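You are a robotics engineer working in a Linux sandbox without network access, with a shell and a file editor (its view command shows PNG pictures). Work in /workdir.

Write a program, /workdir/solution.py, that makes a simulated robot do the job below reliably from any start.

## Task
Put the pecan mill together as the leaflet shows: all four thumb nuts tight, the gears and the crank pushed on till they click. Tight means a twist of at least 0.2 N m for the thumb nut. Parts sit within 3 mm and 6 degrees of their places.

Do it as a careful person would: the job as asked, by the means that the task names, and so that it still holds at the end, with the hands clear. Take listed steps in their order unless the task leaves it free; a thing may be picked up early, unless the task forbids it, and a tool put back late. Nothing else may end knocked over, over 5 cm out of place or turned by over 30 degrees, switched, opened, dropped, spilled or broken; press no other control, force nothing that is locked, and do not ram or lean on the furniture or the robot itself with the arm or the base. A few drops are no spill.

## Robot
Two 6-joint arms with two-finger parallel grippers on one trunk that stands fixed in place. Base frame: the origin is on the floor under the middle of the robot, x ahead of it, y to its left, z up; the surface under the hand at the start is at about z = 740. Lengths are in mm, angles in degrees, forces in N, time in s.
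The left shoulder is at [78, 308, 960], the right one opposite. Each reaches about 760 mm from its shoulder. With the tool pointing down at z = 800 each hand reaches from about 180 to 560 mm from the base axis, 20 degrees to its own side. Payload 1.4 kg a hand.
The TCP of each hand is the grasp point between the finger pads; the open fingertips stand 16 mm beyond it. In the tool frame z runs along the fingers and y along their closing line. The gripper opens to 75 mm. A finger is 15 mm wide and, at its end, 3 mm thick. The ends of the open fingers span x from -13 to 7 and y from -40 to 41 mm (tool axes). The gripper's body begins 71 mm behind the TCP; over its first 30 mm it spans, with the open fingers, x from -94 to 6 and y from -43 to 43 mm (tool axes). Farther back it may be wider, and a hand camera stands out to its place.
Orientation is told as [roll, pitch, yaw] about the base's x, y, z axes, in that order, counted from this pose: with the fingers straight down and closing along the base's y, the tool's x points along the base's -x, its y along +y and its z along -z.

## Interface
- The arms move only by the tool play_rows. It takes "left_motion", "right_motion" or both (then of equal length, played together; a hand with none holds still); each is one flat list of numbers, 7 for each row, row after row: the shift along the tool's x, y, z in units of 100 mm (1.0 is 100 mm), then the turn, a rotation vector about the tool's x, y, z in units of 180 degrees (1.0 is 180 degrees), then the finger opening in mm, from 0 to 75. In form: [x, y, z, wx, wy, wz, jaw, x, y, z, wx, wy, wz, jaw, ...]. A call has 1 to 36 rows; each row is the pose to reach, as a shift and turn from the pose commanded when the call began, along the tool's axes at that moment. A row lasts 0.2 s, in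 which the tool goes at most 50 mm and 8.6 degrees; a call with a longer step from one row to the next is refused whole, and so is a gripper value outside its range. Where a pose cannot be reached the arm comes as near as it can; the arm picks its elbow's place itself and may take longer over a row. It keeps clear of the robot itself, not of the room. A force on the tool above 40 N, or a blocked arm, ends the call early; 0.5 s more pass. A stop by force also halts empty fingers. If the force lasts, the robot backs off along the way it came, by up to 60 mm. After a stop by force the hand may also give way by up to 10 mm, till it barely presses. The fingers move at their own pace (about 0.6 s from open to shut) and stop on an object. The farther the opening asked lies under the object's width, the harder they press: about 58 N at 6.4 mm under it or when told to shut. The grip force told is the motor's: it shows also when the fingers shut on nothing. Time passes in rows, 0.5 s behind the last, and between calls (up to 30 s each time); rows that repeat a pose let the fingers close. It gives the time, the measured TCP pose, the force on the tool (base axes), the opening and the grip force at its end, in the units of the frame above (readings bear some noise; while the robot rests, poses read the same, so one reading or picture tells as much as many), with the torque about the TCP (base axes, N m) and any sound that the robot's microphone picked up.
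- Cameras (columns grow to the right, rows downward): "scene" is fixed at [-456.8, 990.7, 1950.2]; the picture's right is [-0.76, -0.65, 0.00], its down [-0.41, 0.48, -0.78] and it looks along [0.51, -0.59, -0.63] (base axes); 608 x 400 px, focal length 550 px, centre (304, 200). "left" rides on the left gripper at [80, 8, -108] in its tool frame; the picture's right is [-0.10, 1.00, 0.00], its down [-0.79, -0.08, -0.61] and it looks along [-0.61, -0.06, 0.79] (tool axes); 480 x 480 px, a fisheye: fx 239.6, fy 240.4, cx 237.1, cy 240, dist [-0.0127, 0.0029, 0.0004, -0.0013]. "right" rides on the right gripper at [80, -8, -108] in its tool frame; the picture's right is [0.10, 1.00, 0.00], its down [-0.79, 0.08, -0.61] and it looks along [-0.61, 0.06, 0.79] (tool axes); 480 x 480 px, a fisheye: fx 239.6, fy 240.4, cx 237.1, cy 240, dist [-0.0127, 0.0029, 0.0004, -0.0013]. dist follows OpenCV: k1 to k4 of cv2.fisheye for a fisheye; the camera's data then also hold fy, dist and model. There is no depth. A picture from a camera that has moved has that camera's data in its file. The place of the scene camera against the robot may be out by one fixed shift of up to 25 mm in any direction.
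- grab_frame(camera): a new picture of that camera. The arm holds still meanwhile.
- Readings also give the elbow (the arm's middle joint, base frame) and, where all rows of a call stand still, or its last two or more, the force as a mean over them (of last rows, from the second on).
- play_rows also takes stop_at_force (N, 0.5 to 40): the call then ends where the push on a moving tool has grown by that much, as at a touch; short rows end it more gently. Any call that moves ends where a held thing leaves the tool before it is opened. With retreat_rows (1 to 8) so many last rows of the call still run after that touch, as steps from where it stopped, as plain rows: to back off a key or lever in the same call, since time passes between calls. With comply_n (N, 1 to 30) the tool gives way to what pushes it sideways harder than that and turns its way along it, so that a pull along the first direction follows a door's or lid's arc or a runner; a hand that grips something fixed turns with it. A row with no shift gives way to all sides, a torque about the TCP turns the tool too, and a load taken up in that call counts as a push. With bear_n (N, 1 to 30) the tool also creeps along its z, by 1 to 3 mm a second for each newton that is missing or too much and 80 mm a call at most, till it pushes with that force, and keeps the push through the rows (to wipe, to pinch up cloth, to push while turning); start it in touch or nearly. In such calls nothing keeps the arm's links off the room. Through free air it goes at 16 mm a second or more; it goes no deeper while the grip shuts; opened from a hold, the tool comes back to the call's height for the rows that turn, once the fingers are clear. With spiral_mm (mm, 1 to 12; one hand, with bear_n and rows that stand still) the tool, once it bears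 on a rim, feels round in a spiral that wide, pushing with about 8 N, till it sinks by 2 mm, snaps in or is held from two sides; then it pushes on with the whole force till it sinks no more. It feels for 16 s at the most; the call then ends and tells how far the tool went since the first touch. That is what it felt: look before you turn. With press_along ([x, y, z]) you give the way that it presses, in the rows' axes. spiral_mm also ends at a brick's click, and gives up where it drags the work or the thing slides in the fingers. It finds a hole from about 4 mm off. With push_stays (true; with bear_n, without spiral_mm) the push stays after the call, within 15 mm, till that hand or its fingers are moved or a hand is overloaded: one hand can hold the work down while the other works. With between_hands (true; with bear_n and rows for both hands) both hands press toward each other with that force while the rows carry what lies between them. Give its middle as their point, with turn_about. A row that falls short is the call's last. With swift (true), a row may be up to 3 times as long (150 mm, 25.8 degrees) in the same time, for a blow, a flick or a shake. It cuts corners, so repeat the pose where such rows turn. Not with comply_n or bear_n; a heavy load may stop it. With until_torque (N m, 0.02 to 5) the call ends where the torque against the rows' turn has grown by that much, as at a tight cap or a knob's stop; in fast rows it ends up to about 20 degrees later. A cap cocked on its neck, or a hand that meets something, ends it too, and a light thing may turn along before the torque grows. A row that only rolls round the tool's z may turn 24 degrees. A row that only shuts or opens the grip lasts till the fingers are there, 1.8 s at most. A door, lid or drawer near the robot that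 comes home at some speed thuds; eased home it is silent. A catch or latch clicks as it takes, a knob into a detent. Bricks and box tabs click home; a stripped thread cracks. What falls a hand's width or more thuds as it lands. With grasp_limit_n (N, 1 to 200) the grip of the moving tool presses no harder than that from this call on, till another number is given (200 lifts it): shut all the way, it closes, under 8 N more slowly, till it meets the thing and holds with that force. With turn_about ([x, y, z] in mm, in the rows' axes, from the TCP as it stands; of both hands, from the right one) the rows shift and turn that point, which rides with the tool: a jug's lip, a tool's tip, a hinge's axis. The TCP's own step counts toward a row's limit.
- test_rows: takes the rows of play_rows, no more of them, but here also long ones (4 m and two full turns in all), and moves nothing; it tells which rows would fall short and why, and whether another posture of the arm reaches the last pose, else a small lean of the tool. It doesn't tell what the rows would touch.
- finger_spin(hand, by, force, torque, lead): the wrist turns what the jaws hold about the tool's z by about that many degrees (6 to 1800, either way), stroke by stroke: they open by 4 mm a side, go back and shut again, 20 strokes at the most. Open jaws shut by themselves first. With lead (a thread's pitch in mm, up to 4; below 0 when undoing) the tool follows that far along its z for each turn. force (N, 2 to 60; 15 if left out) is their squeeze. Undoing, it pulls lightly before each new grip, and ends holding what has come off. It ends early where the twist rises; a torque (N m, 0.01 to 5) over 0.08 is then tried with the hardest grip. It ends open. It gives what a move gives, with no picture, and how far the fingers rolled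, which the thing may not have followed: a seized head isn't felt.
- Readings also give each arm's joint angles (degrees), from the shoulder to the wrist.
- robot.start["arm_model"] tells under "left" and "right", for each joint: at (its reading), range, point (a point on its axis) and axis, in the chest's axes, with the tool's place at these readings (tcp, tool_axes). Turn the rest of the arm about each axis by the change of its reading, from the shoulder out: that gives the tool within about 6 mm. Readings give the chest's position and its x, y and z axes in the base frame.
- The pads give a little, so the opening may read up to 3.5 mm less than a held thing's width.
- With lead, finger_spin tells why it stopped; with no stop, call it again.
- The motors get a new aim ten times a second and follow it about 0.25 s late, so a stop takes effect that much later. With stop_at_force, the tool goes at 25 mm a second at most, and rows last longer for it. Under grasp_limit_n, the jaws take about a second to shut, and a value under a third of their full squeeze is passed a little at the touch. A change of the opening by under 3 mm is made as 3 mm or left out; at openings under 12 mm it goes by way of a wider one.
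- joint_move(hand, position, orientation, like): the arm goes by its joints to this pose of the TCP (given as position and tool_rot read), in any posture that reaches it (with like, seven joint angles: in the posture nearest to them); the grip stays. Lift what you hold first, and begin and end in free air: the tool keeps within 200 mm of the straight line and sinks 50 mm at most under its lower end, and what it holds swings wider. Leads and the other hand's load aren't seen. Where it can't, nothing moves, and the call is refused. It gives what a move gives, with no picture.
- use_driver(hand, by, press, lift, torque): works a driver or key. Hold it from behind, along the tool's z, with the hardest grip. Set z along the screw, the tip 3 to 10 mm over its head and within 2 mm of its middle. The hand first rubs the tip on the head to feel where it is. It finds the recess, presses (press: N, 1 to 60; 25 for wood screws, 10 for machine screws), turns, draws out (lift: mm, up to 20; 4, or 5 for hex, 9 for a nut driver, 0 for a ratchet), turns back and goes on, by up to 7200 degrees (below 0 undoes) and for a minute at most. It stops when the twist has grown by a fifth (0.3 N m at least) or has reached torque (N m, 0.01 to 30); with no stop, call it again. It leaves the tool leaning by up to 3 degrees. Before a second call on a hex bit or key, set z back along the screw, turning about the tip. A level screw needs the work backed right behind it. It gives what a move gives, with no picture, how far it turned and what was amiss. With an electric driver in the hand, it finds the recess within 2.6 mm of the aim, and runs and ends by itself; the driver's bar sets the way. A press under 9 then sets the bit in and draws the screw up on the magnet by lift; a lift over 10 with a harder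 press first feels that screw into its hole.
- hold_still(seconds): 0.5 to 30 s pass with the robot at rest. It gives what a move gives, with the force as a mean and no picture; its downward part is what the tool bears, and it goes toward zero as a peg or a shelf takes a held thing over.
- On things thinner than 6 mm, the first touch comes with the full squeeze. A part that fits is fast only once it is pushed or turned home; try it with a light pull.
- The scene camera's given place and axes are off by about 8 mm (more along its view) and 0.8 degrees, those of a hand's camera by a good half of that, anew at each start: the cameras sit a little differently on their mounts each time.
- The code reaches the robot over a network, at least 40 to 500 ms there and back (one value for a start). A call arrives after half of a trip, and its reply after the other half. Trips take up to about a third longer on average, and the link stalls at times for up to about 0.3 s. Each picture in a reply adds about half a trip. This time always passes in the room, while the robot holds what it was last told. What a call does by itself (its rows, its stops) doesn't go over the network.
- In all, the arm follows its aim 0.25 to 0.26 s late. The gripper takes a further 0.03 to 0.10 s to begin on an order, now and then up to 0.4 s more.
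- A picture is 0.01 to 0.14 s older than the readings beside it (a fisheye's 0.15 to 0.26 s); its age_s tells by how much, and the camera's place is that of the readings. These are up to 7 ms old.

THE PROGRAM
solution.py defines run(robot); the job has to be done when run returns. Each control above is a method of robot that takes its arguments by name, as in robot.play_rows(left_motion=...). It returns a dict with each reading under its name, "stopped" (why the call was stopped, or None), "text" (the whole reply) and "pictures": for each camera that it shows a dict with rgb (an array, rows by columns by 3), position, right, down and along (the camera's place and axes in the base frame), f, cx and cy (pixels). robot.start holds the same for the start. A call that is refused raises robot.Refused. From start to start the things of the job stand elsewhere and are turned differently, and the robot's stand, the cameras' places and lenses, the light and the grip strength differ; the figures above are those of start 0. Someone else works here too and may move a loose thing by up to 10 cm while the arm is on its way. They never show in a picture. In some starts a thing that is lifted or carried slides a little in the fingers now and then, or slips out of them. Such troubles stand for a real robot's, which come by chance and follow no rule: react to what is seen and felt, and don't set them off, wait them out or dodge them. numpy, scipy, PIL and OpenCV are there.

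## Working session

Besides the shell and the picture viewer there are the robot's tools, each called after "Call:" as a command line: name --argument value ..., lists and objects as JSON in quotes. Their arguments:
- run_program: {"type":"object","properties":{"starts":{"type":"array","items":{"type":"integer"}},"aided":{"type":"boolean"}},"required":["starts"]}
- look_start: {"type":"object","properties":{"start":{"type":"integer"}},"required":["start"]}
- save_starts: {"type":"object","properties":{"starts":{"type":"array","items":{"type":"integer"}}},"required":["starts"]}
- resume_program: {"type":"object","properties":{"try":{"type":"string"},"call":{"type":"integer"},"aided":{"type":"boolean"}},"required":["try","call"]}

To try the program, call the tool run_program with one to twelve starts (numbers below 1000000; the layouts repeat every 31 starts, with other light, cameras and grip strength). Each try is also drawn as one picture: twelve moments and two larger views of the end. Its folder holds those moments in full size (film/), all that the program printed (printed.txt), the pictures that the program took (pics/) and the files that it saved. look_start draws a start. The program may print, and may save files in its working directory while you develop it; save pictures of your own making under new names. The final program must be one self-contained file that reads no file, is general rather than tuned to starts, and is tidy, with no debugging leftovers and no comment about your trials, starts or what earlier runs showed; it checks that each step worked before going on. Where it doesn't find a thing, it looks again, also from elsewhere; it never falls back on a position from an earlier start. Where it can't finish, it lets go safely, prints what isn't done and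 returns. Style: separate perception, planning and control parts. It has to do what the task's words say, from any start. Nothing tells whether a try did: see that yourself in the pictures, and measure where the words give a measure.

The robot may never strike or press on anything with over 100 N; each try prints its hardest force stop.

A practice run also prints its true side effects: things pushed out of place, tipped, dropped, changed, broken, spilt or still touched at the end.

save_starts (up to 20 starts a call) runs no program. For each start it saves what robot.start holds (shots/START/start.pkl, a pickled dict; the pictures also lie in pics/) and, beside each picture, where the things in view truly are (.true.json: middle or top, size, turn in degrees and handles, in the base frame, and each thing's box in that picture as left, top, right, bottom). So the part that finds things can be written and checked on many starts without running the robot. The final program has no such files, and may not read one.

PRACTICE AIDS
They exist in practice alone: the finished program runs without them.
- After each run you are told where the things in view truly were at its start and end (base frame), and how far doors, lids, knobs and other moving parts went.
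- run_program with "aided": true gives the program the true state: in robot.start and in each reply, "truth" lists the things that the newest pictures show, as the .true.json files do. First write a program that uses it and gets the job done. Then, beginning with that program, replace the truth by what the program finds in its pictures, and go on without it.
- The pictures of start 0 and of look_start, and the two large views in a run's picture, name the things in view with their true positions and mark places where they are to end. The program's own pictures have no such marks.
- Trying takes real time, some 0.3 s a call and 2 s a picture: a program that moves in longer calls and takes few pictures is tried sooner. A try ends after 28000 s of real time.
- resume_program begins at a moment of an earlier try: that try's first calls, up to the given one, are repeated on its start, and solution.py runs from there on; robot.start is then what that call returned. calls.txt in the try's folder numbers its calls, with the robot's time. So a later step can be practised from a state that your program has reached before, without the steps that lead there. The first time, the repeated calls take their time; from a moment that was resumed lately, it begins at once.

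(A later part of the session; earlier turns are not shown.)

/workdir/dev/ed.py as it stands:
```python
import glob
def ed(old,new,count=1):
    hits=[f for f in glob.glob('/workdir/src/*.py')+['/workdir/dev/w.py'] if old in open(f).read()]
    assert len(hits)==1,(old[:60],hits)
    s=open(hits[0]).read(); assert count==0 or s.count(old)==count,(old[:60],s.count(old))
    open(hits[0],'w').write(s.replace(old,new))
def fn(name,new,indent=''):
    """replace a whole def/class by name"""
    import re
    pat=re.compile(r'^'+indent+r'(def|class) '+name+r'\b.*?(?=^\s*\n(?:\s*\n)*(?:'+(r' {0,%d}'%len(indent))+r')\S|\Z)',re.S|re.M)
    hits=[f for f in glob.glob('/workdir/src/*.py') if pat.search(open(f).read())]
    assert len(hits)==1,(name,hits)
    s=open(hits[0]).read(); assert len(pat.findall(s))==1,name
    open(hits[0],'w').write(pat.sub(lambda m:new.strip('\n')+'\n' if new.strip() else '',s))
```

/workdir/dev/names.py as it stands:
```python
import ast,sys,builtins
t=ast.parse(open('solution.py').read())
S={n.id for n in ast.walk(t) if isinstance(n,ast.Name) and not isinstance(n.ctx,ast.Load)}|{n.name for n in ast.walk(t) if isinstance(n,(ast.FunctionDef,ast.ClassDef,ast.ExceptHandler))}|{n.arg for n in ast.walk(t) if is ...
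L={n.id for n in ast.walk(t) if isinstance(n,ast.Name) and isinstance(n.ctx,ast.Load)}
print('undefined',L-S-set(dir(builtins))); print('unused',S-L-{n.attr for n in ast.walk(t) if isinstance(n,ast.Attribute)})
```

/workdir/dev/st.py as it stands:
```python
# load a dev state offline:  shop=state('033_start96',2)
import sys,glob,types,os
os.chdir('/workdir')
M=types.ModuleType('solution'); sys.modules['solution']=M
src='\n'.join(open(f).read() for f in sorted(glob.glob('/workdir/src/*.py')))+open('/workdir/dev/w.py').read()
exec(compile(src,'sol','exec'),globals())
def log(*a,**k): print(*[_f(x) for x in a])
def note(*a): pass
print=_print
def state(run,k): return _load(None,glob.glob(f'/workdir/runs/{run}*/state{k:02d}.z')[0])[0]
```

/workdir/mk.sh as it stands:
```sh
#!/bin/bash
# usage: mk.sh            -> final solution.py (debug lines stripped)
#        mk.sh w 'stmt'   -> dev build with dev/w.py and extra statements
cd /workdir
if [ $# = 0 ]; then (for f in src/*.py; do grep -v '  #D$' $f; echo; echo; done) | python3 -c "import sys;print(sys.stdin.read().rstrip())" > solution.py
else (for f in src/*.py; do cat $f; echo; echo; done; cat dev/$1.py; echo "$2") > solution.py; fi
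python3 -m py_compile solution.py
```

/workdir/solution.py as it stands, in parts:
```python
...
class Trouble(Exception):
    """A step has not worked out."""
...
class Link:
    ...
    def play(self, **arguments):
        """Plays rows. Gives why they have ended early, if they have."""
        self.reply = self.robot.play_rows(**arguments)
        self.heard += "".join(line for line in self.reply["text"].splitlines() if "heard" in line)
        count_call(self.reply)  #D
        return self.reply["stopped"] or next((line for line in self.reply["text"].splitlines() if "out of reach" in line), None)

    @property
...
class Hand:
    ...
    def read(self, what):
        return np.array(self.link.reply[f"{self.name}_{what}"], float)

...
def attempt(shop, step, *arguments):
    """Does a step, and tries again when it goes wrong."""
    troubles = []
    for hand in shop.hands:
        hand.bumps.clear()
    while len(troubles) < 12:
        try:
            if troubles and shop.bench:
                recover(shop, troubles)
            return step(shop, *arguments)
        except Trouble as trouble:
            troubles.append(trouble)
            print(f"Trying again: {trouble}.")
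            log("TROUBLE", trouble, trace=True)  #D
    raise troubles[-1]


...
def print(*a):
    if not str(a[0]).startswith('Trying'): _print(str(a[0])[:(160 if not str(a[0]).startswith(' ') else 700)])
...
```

```bash
cd /workdir; ./mk.sh w 'DEV.limit=6000; DEV.patience=30'; time OMP_NUM_THREADS=1 J=2 timeout 560 python3 dev/dry.py 74 75 76 77 78 79 80 81 82 83 84 85 2>&1 | tail -30
```

```text
74 FAIL take 16 meet 2 drag 1 rake 0 t33 ['CRASH Traceback (most recent call last):\n  File "/workdir/dev/dry.py", line 67, in one\n    try: attempt(s,step,*args)\n         ~~~~~~~^^^^^^^^^^^^^^\n  File "sol", line 3408, in attempt\n  File "sol", line 3354, in screw_down\nTypeError: <lambda>() takes 1 positional argument but 2 were given\n']
75 FAIL take 10 meet 4 drag 1 rake 0 t42 ['LACK thumb nut', 'CRASH Traceback (most recent call last):\n  File "/workdir/dev/dry.py", line 67, in one\n    try: attempt(s,step,*args)\n         ~~~~~~~^^^^^^^^^^^^^^\n  File "sol", line 3408, in attempt\n  File "sol", line 3354, in screw_down\nTypeError: <lambda>() takes 1 positional argument but 2 were given\n']
76 FAIL take 14 meet 1 drag 1 rake 0 t33 ['CRASH Traceback (most recent call last):\n  File "/workdir/dev/dry.py", line 67, in one\n    try: attempt(s,step,*args)\n         ~~~~~~~^^^^^^^^^^^^^^\n  File "sol", line 3408, in attempt\n  File "sol", line 3354, in screw_down\nTypeError: <lambda>() takes 1 positional argument but 2 were given\n']
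77 FAIL take 15 meet 2 drag 1 rake 0 t37 ['CRASH Traceback (most recent call last):\n  File "/workdir/dev/dry.py", line 67, in one\n    try: attempt(s,step,*args)\n         ~~~~~~~^^^^^^^^^^^^^^\n  File "sol", line 3408, in attempt\n  File "sol", line 3354, in screw_down\nTypeError: <lambda>() takes 1 positional argument but 2 were given\n']
79 FAIL take 9 meet 0 drag 1 rake 0 t21 ['CRASH Traceback (most recent call last):\n  File "/workdir/dev/dry.py", line 67, in one\n    try: attempt(s,step,*args)\n         ~~~~~~~^^^^^^^^^^^^^^\n  File "sol", line 3408, in attempt\n  File "sol", line 3354, in screw_down\nTypeError: <lambda>() takes 1 positional argument but 2 were given\n']
78 FAIL take 16 meet 2 drag 1 rake 0 t48 ['CRASH Traceback (most recent call last):\n  File "/workdir/dev/dry.py", line 67, in one\n    try: attempt(s,step,*args)\n         ~~~~~~~^^^^^^^^^^^^^^\n  File "sol", line 3408, in attempt\n  File "sol", line 3354, in screw_down\nTypeError: <lambda>() takes 1 positional argument but 2 were given\n']
80 FAIL take 10 meet 0 drag 1 rake 0 t23 ['CRASH Traceback (most recent call last):\n  File "/workdir/dev/dry.py", line 67, in one\n    try: attempt(s,step,*args)\n         ~~~~~~~^^^^^^^^^^^^^^\n  File "sol", line 3408, in attempt\n  File "sol", line 3354, in screw_down\nTypeError: <lambda>() takes 1 positional argument but 2 were given\n']
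81 FAIL take 14 meet 4 drag 1 rake 0 t43 ['CRASH Traceback (most recent call last):\n  File "/workdir/dev/dry.py", line 67, in one\n    try: attempt(s,step,*args)\n         ~~~~~~~^^^^^^^^^^^^^^\n  File "sol", line 3408, in attempt\n  File "sol", line 3354, in screw_down\nTypeError: <lambda>() takes 1 positional argument but 2 were given\n']
82 FAIL take 12 meet 4 drag 1 rake 0 t36 ['CRASH Traceback (most recent call last):\n  File "/workdir/dev/dry.py", line 67, in one\n    try: attempt(s,step,*args)\n         ~~~~~~~^^^^^^^^^^^^^^\n  File "sol", line 3408, in attempt\n  File "sol", line 3354, in screw_down\nTypeError: <lambda>() takes 1 positional argument but 2 were given\n']
83 FAIL take 9 meet 3 drag 1 rake 0 t31 ['CRASH Traceback (most recent call last):\n  File "/workdir/dev/dry.py", line 67, in one\n    try: attempt(s,step,*args)\n         ~~~~~~~^^^^^^^^^^^^^^\n  File "sol", line 3408, in attempt\n  File "sol", line 3354, in screw_down\nTypeError: <lambda>() takes 1 positional argument but 2 were given\n']
85 FAIL take 11 meet 2 drag 1 rake 0 t22 ['CRASH Traceback (most recent call last):\n  File "/workdir/dev/dry.py", line 67, in one\n    try: attempt(s,step,*args)\n         ~~~~~~~^^^^^^^^^^^^^^\n  File "sol", line 3408, in attempt\n  File "sol", line 3354, in screw_down\nTypeError: <lambda>() takes 1 positional argument but 2 were given\n']
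84 FAIL take 11 meet 5 drag 1 rake 1 t81 ['LACK thumb nut', 'CRASH Traceback (most recent call last):\n  File "/workdir/dev/dry.py", line 67, in one\n    try: attempt(s,step,*args)\n         ~~~~~~~^^^^^^^^^^^^^^\n  File "sol", line 3408, in attempt\n  File "sol", line 3354, in screw_down\nTypeError: <lambda>() takes 1 positional argument but 2 were given\n']
real	4m4.894s
user	7m29.997s
sys	0m2.255s
```

```bash
cd /workdir; grep -n "tighten" dev/dry.py; sed -i 's/tighten=lambda \([a-z]*\):/tighten=lambda \1,n:/' dev/dry.py; grep -n "tighten" dev/dry.py; time OMP_NUM_THREADS=1 J=2 timeout 570 python3 dev/dry.py 74 75 76 77 78 79 80 81 82 83 84 85 2>&1 | tail -30
```

```text
35:Strokes.run_down=lambda s:setattr(s,'turned',6.5); Strokes.tighten=lambda s:True
35:Strokes.run_down=lambda s:setattr(s,'turned',6.5); Strokes.tighten=lambda s,n:True
74  take 24 meet 2 drag 1 rake 0 t42 []
75  take 17 meet 4 drag 1 rake 0 t53 ['LACK thumb nut']
76  take 26 meet 1 drag 1 rake 0 t48 []
77  take 24 meet 3 drag 1 rake 1 t57 []
79  take 18 meet 0 drag 1 rake 0 t36 []
78  take 24 meet 2 drag 1 rake 0 t61 []
80  take 21 meet 0 drag 1 rake 0 t37 []
81  take 22 meet 4 drag 1 rake 0 t45 []
82  take 20 meet 4 drag 1 rake 0 t35 []
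83  take 18 meet 3 drag 1 rake 0 t32 []
85  take 21 meet 2 drag 1 rake 0 t33 ['NOBRACE']
84  take 21 meet 5 drag 1 rake 2 t85 ['LACK thumb nut']
real	5m9.086s
user	9m26.458s
sys	0m2.422s
```

```bash
cd /workdir; ./mk.sh; rm -rf src_048; cp -r src src_048; wc solution.py; python3 dev/names.py; awk 'length>150' solution.py | wc -l; awk '{ if (length>m) m=length } END {print m}' solution.py; grep -n "log(\|note(\|DEV\|dev_\|true_\|count_call\|truth\|open(" solution.py; python3 -m pyflakes solution.py 2>/dev/null; sed -n 1,20p solution.py; grep -n "^# ---" solution.py
```

```text
  3413  22028 173887 solution.py
undefined set()
unused {None, '_'}
0
146
384:        red, green, blue = np.moveaxis(np.log(np.float32(self.rgb) + 8), 2, 0)
1998:                    rating = np.log(length - 2) - 0.9 * np.arccos(-grip.tool[2, 2]) - 0.1 * strains[chosen].mean()
"""Puts the pecan mill together as its leaflet shows."""

import re
from collections import defaultdict, namedtuple
from contextlib import suppress
from functools import cached_property, lru_cache
from itertools import islice

import cv2
import numpy as np
from scipy.ndimage import distance_transform_edt
from scipy.spatial import ConvexHull
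from scipy.spatial.distance import cdist
from scipy.spatial.transform import Rotation


# ---------------------------------------------------------------- geometry

X, Y, Z = np.eye(3)

17:# ---------------------------------------------------------------- geometry
107:# ---------------------------------------------------------------- shapes
226:# ---------------------------------------------------------------- the kit and the hand
337:# ---------------------------------------------------------------- perception: pictures and edge fitting
575:# ---------------------------------------------------------------- the arms: kinematics and calibration
775:# ---------------------------------------------------------------- perception: the mill and the parts on the bench
848:# ---------------------------------------------------------------- perception: finding parts
1058:# ---------------------------------------------------------------- perception: taking stock, and close looks
1166:# ---------------------------------------------------------------- planning: how parts are held and where they go
1362:# ---------------------------------------------------------------- planning: what is known of the bench
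1475:# ---------------------------------------------------------------- planning: clearances, grips and routes
1634:# ---------------------------------------------------------------- planning: taking parts to their seats
2004:# ---------------------------------------------------------------- planning: where the mill should stand
2164:# ---------------------------------------------------------------- control: one arm
2421:# ---------------------------------------------------------------- control: getting about and looking round
2599:# ---------------------------------------------------------------- control: picking up, laying down, handing over
2874:# ---------------------------------------------------------------- control: work on the mill
3332:# ---------------------------------------------------------------- the job
```

```bash
cd /workdir; cat dev/names.py; grep -n "#" solution.py | grep -v "^[0-9]*:# ---" | cut -c1-190
```

```text
import ast,sys,builtins
t=ast.parse(open('solution.py').read())
S={n.id for n in ast.walk(t) if isinstance(n,ast.Name) and not isinstance(n.ctx,ast.Load)}|{n.name for n in ast.walk(t) if isinstance(n,(ast.FunctionDef,ast.ClassDef,ast.ExceptHandler))}|{n.arg for n in ast.walk(t) if isinstance(n,ast.arg)}|{(a.asname or a.name).split('.')[0] for n in ast.walk(t) if isinstance(n,(ast.Import,ast.ImportFrom)) for a in n.names}
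L={n.id for n in ast.walk(t) if isinstance(n,ast.Name) and isinstance(n.ctx,ast.Load)}
print('undefined',L-S-set(dir(builtins))); print('unused',S-L-{n.attr for n in ast.walk(t) if isinstance(n,ast.Attribute)})
227:# The mill's axes: origin on the bench under the rollers' gap, x along the mill, -y to its front, z up.
231:KNOB_OUT = 17.3  # how far the catch box's knob stands out
234:LEVEL = spin(X, 90)  # lays a z axis level, pointing to the front
315:# A finger's sections, in tool axes: z, its sloping back's x, its straight front's x, its thickness.
582:STIFFNESS = np.array([80.0, 80.0, 80.0, 10.0, 10.0, 10.0])  # N m a radian
1169:Rest = namedtuple("Rest", "place period")  # a part's place over a spot of the bench, and the turn that leaves it alike
1194:        self.tumbles = [self._tipped(unit(down)) for down in tips]  # the ways that it may lie after a fall
1196:        self.small = self.shape.radius < 30  # too small for a picture to tell its distance and its lean
1201:        self.handy = (lying[..., 2] - lying[..., 3]).min(axis=1) > 1.5  # the grips that the bench top leaves room for
1329:       BOX: 1, WHITE: 2}  # those that are easiest to tell come first
1330:PLAY = {BOX: 8.0, WHITE: 7.0, BLUE: 7.0, HOPPER: 6.0, NUT: 4.5, BLACK_GEAR: 9.0, BRASS_GEAR: 9.0, CRANK: 9.0}  # mm short, yet in
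1339:        self.hover = (self.lead + 12) * self.out + rise * Z  # where the hand takes aim
1342:        self.twist = 9.0 if kind in (BLACK_GEAR, BRASS_GEAR) else 1.5  # degrees, to and fro, where it catches
1412:        self.tried = tried  # tool poses at which a part of its kind has not been taken well
1413:        self.put_back = 0  # how often it has been laid down again for want of a sure hold
1429:        self.fixed, self.shunned = [], []  # parts that cannot be moved aside, and places of the mill that have not served
1430:        self.spurned, self.handled = [], set()  # arms and grips that have not served, and kinds that may have fallen
1478:               + [barrel(80, (890, 1040), arm_base(side)[:2]) for side in SIGNS]])  # with the distance that it keeps from itself
1479:BARRED = 1e4  # the cost of a step that is not clear
1535:        spare = clearance(arm_balls(arm.side, joints[clear, 0]), obstacles[1:], floor=0)  # the links' places are known but roughly
1536:        folded = np.maximum(joints[clear, 0, 2] - 148, 0)  # short levers make the force reading unsure
1636:Pick = namedtuple("Pick", "cost arm grip part place jaw")  # place: the part's, turned as the grip wants it
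1637:Put = namedtuple("Put", "cost hold place taker")  # taker: the other hand's pick, or None if the part is laid down
1639:PICK_SLACK, SEAT_SLACK = 14, 5  # by how much the fingers open beyond a part's width
1641:USUAL_PUSH = 22.0  # N, to click a gear on
1896:    if all((kind.rests[0].place @ hold.grip.tool)[2, 2] > 0.3 for hold in holds):  # from below: the other hand has to set it upright
1951:    lengths = (30, 42) if part.kind in ROLLERS else (45, 75)  # a roller takes its cradle along
1978:Sweep = namedtuple("Sweep", "rating arm tools entry")  # the hand comes down from above one of the poses
2008:LANE = Shape([box((-45, 45), (-190, -76), (0, FLOOR))])  # where the catch box is brought in
2009:DRAG_SLACK, DRAG_HOVER = 20, 68  # by how much the fingers open beyond the frame's wall, and how far back they are clear of it
2166:FRICTION = np.array([0.22, 0.7, 0.42, 0.45, 0.45, 0.45])  # degrees by which each joint trails its aim
2238:        self.bumps, self.lookouts = [], []  # joint positions at which it has been stopped, and from which it has looked round
2307:        if not self.link.reply["stopped"]:  # the row has fallen short
2412:        self.taken = grip.tool @ step_pose(miss * (1, 0, 1, 0, 1, 0))  # shutting fingers centre a part and square it
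2414:        self.doubt = 2.0 if part.kind in (WHITE, BLUE) else 1.0  # bearings show only their narrow sides
2424:SLIM = 4.0  # the opening at which the fingers hide the least
2601:EMPTY = 0.6  # fingers that shut farther hold nothing
2602:SURE = 0.78  # the match at which a part counts as seen where it is expected
2639:        if match < 0.8 * earlier_match and gap(earlier, seen)[0] > 5:  # this is something behind the part
2686:            if hand.width > pick.grip.width + 3.5:  # the fingertips have met something wider beyond the spot
2876:DRAG_FORCE, DRAG_RADIUS = 9.0, 0.075  # the frame's friction on the bench (N), and how far from its middle that acts (m)
2877:DRAG_GIVE = 6.0  # mm by which the arm and the grip give way in a drag
2924:            if rise > 10:  # it begins to tip
2963:HOPS = (0, 3, -3, 6, 0, -6)  # mm toward the camera, which tells a held part's distance the least
3091:            if seat.kind is NUT:  # it has caught under something
3112:        for stop in [seat.place, left] if seat.kind is CRANK else [left]:  # a crank swings down
3188:    if push.width < 0 and left < -12:  # the shut fingers have slid off the knob, onto the box's front
3244:NUT_PITCH, NUT_RISE, TIGHT = 1.1, 7.0, 0.3  # mm a turn; mm from the thread's start to the plate; N m
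3245:LIGHT_JAW = 23.5  # holds a nut lightly enough to slip on it when it is snug
3253:        self.deeper = 0.0  # mm by which the fingers reach beyond their poses
3349:        ways = shop.locate_mill([]).place @ SPINS[::12]  # seated parts hide what tells its front from its back
```

```bash
cd /workdir; ls runs | tail -30 | tr '\n' ' '; grep -l "CRASH" runs/04[3-7]*/log.txt; grep -h -A12 "CRASH" runs/04[3-7]*/log.txt | grep -i "error\|refused" | sort | uniq -c; grep -n "def dev_attempt" -A32 dev/w.py
```

```text
045_start173 045_start174 045_start175 045_start176 045_start177 045_start178 046_start179 046_start180 046_start181 046_start182 046_start183 046_start184 046_start185 046_start186 046_start187 046_start188 046_start189 046_start190 047_start191 047_start192 047_start193 047_start194 047_start195 047_start196 047_start197 047_start198 047_start199 047_start200 047_start201 047_start202 runs/046_start180/log.txt
runs/046_start184/log.txt
runs/046_start187/log.txt
runs/046_start188/log.txt
90:def dev_attempt(shop,left):
91-    try: attempt(shop,*left[0][1:])
92-    except Trouble as e:
93-        log('FAILED',left[0][0],e); _print('FAILED',left[0][0],str(e)[:80]); DEV.troubles=0; DEV.failed=getattr(DEV,'failed',0)+1
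94-        if DEV.failed>2 or not shop.bench: raise
95-    left.pop(0); return True
96-def dev_end(shop):
97-    import resource; log('END cpu',round(time.process_time()),'MB',resource.getrusage(0).ru_maxrss//1024)
98-_print=print
99-def print(*a):
100-    if not str(a[0]).startswith('Trying'): _print(str(a[0])[:(160 if not str(a[0]).startswith(' ') else 700)])
101-_Shop=Shop; _run=run
102-def run(robot):
103-    global Shop
104-    if DEV.resume:
105-        i=Shop.__init__; Shop.__init__=lambda s,r:None
106-    try: _run(robot)
107-    except DevStop as e: log('DEVSTOP',e); print('DEVSTOP',e); dev_end(None)
108-    except Exception: log('CRASH',traceback.format_exc()); print(traceback.format_exc()[-600:])
```

```bash
cd /workdir; cat > /tmp/e2.py <<'EOF'
exec(open('/workdir/dev/ed.py').read())
ed('''        self.reply = self.robot.play_rows(**arguments)
''','''        try:
            self.reply = self.robot.play_rows(**arguments)
        except self.robot.Refused as refusal:
            raise Trouble("the robot refuses a move") from refusal
''')
ed('''# ---------------------------------------------------------------- the job

''','''# ---------------------------------------------------------------- the job

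MISHAPS = (Trouble, ArithmeticError, LookupError, ValueError)  # a reckoning, too, may fail on odd readings


''')
ed('''        except Trouble as trouble:
            troubles.append(trouble)
''','''        except MISHAPS as trouble:
            troubles.append(trouble)
''')
ed('''    except Trouble as trouble:
        print(f"Giving up''','''    except MISHAPS as trouble:
        print(f"Giving up''')
ed('''    except Trouble as trouble:
        print(f"The hands are''','''    except MISHAPS as trouble:
        print(f"The hands are''')
EOF
python3 /tmp/e2.py; ./mk.sh; rm -rf src_048; cp -r src src_048; cp solution.py dev/solution_048.py; python3 dev/names.py; tail -90 solution.py
```

```text
undefined set()
unused {None, '_'}
        raise PartAstray(Part(NUT, bench.mill @ bench.seated.pop(seat)))
    if not tight:
        raise Awkward("the thumb nut does not come tight")


# ---------------------------------------------------------------- the job

MISHAPS = (Trouble, ArithmeticError, LookupError, ValueError)  # a reckoning, too, may fail on odd readings


def recover(shop, troubles):
    """Brings the hands and what is known of the bench in order again after a step has gone wrong in some ways."""
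    spots, bench, trouble = [], shop.bench, troubles[-1]
    if isinstance(trouble, PartAstray):
        bench.loose = [part for part in bench.loose if part is not trouble.part]
        spots.append(trouble.part.place[:3, 3])
    for hand in shop.hands:
        if hand.hold and hand.width < EMPTY:
            spots.append(hand.tool[:3, 3])
            hand.hold = None
        if not hand.hold and abs(hand.goal - PARK).max() > 5:
            if hand.jaw == 0:
                hand.grip(hand.width + 12)
            hand.withdraw(30)
    if isinstance(trouble, MillAstray):
        ways = shop.locate_mill([]).place @ SPINS[::12]  # seated parts hide what tells its front from its back
        bench.mill = ways[gap(bench.mill, ways)[1].argmin()]
    hand = holder(shop)
    if hand and len(troubles) % 3 == 0:
        bench.spurned.append((hand.arm, hand.hold.meant))
        hand.hold.lost = True
    if hand and (hand.hold.lost or not has_hold(hand, hand.hold.grip.width)):
        put_back(shop, hand)
    elif spots and shop.lacking():
        shop.search(spots)
    if isinstance(trouble, OutOfReach) or isinstance(trouble, Awkward) and sum(isinstance(t, Awkward) for t in troubles) % 2 == 0:
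        bench.shunned.append(bench.mill)
        stand_mill(shop)


def attempt(shop, step, *arguments):
    """Does a step, and tries again when it goes wrong."""
    troubles = []
    for hand in shop.hands:
        hand.bumps.clear()
    while len(troubles) < 12:
        try:
            if troubles and shop.bench:
                recover(shop, troubles)
            return step(shop, *arguments)
        except MISHAPS as trouble:
            troubles.append(trouble)
            print(f"Trying again: {trouble}.")
    raise troubles[-1]


def steps():
    """The job's steps in the leaflet's order, each with what it is called."""
    yield "finding the parts", Shop.survey
    yield "standing the frame within reach", stand_mill
    for seat in LEAFLET:
        yield f"putting the {seat.kind.name} in", put_in, BOX_START if seat is BOX_SEAT else seat
        if seat is BOX_SEAT:
            yield "sliding the catch box home", slide_box_home
        if seat in NUT_SEATS:
            yield "tightening the thumb nut", screw_down, seat


def clear_away(shop):
    """Lays down what is still held, and takes the hands out of the way."""
    if holder(shop):
        put_back(shop, holder(shop))
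    for hand in shop.hands:
        shop.park(hand)


def run(robot):
    shop, left = Shop(robot), list(steps())
    try:
        while left:
            attempt(shop, *left[0][1:])
            left.pop(0)
    except MISHAPS as trouble:
        print(f"Giving up: {trouble}. Not done: {'; '.join(step[0] for step in left)}.")
    try:
        attempt(shop, clear_away)
    except MISHAPS as trouble:
        print(f"The hands are not clear: {trouble}.")
    if not left:
        print("The mill is put together.")
```

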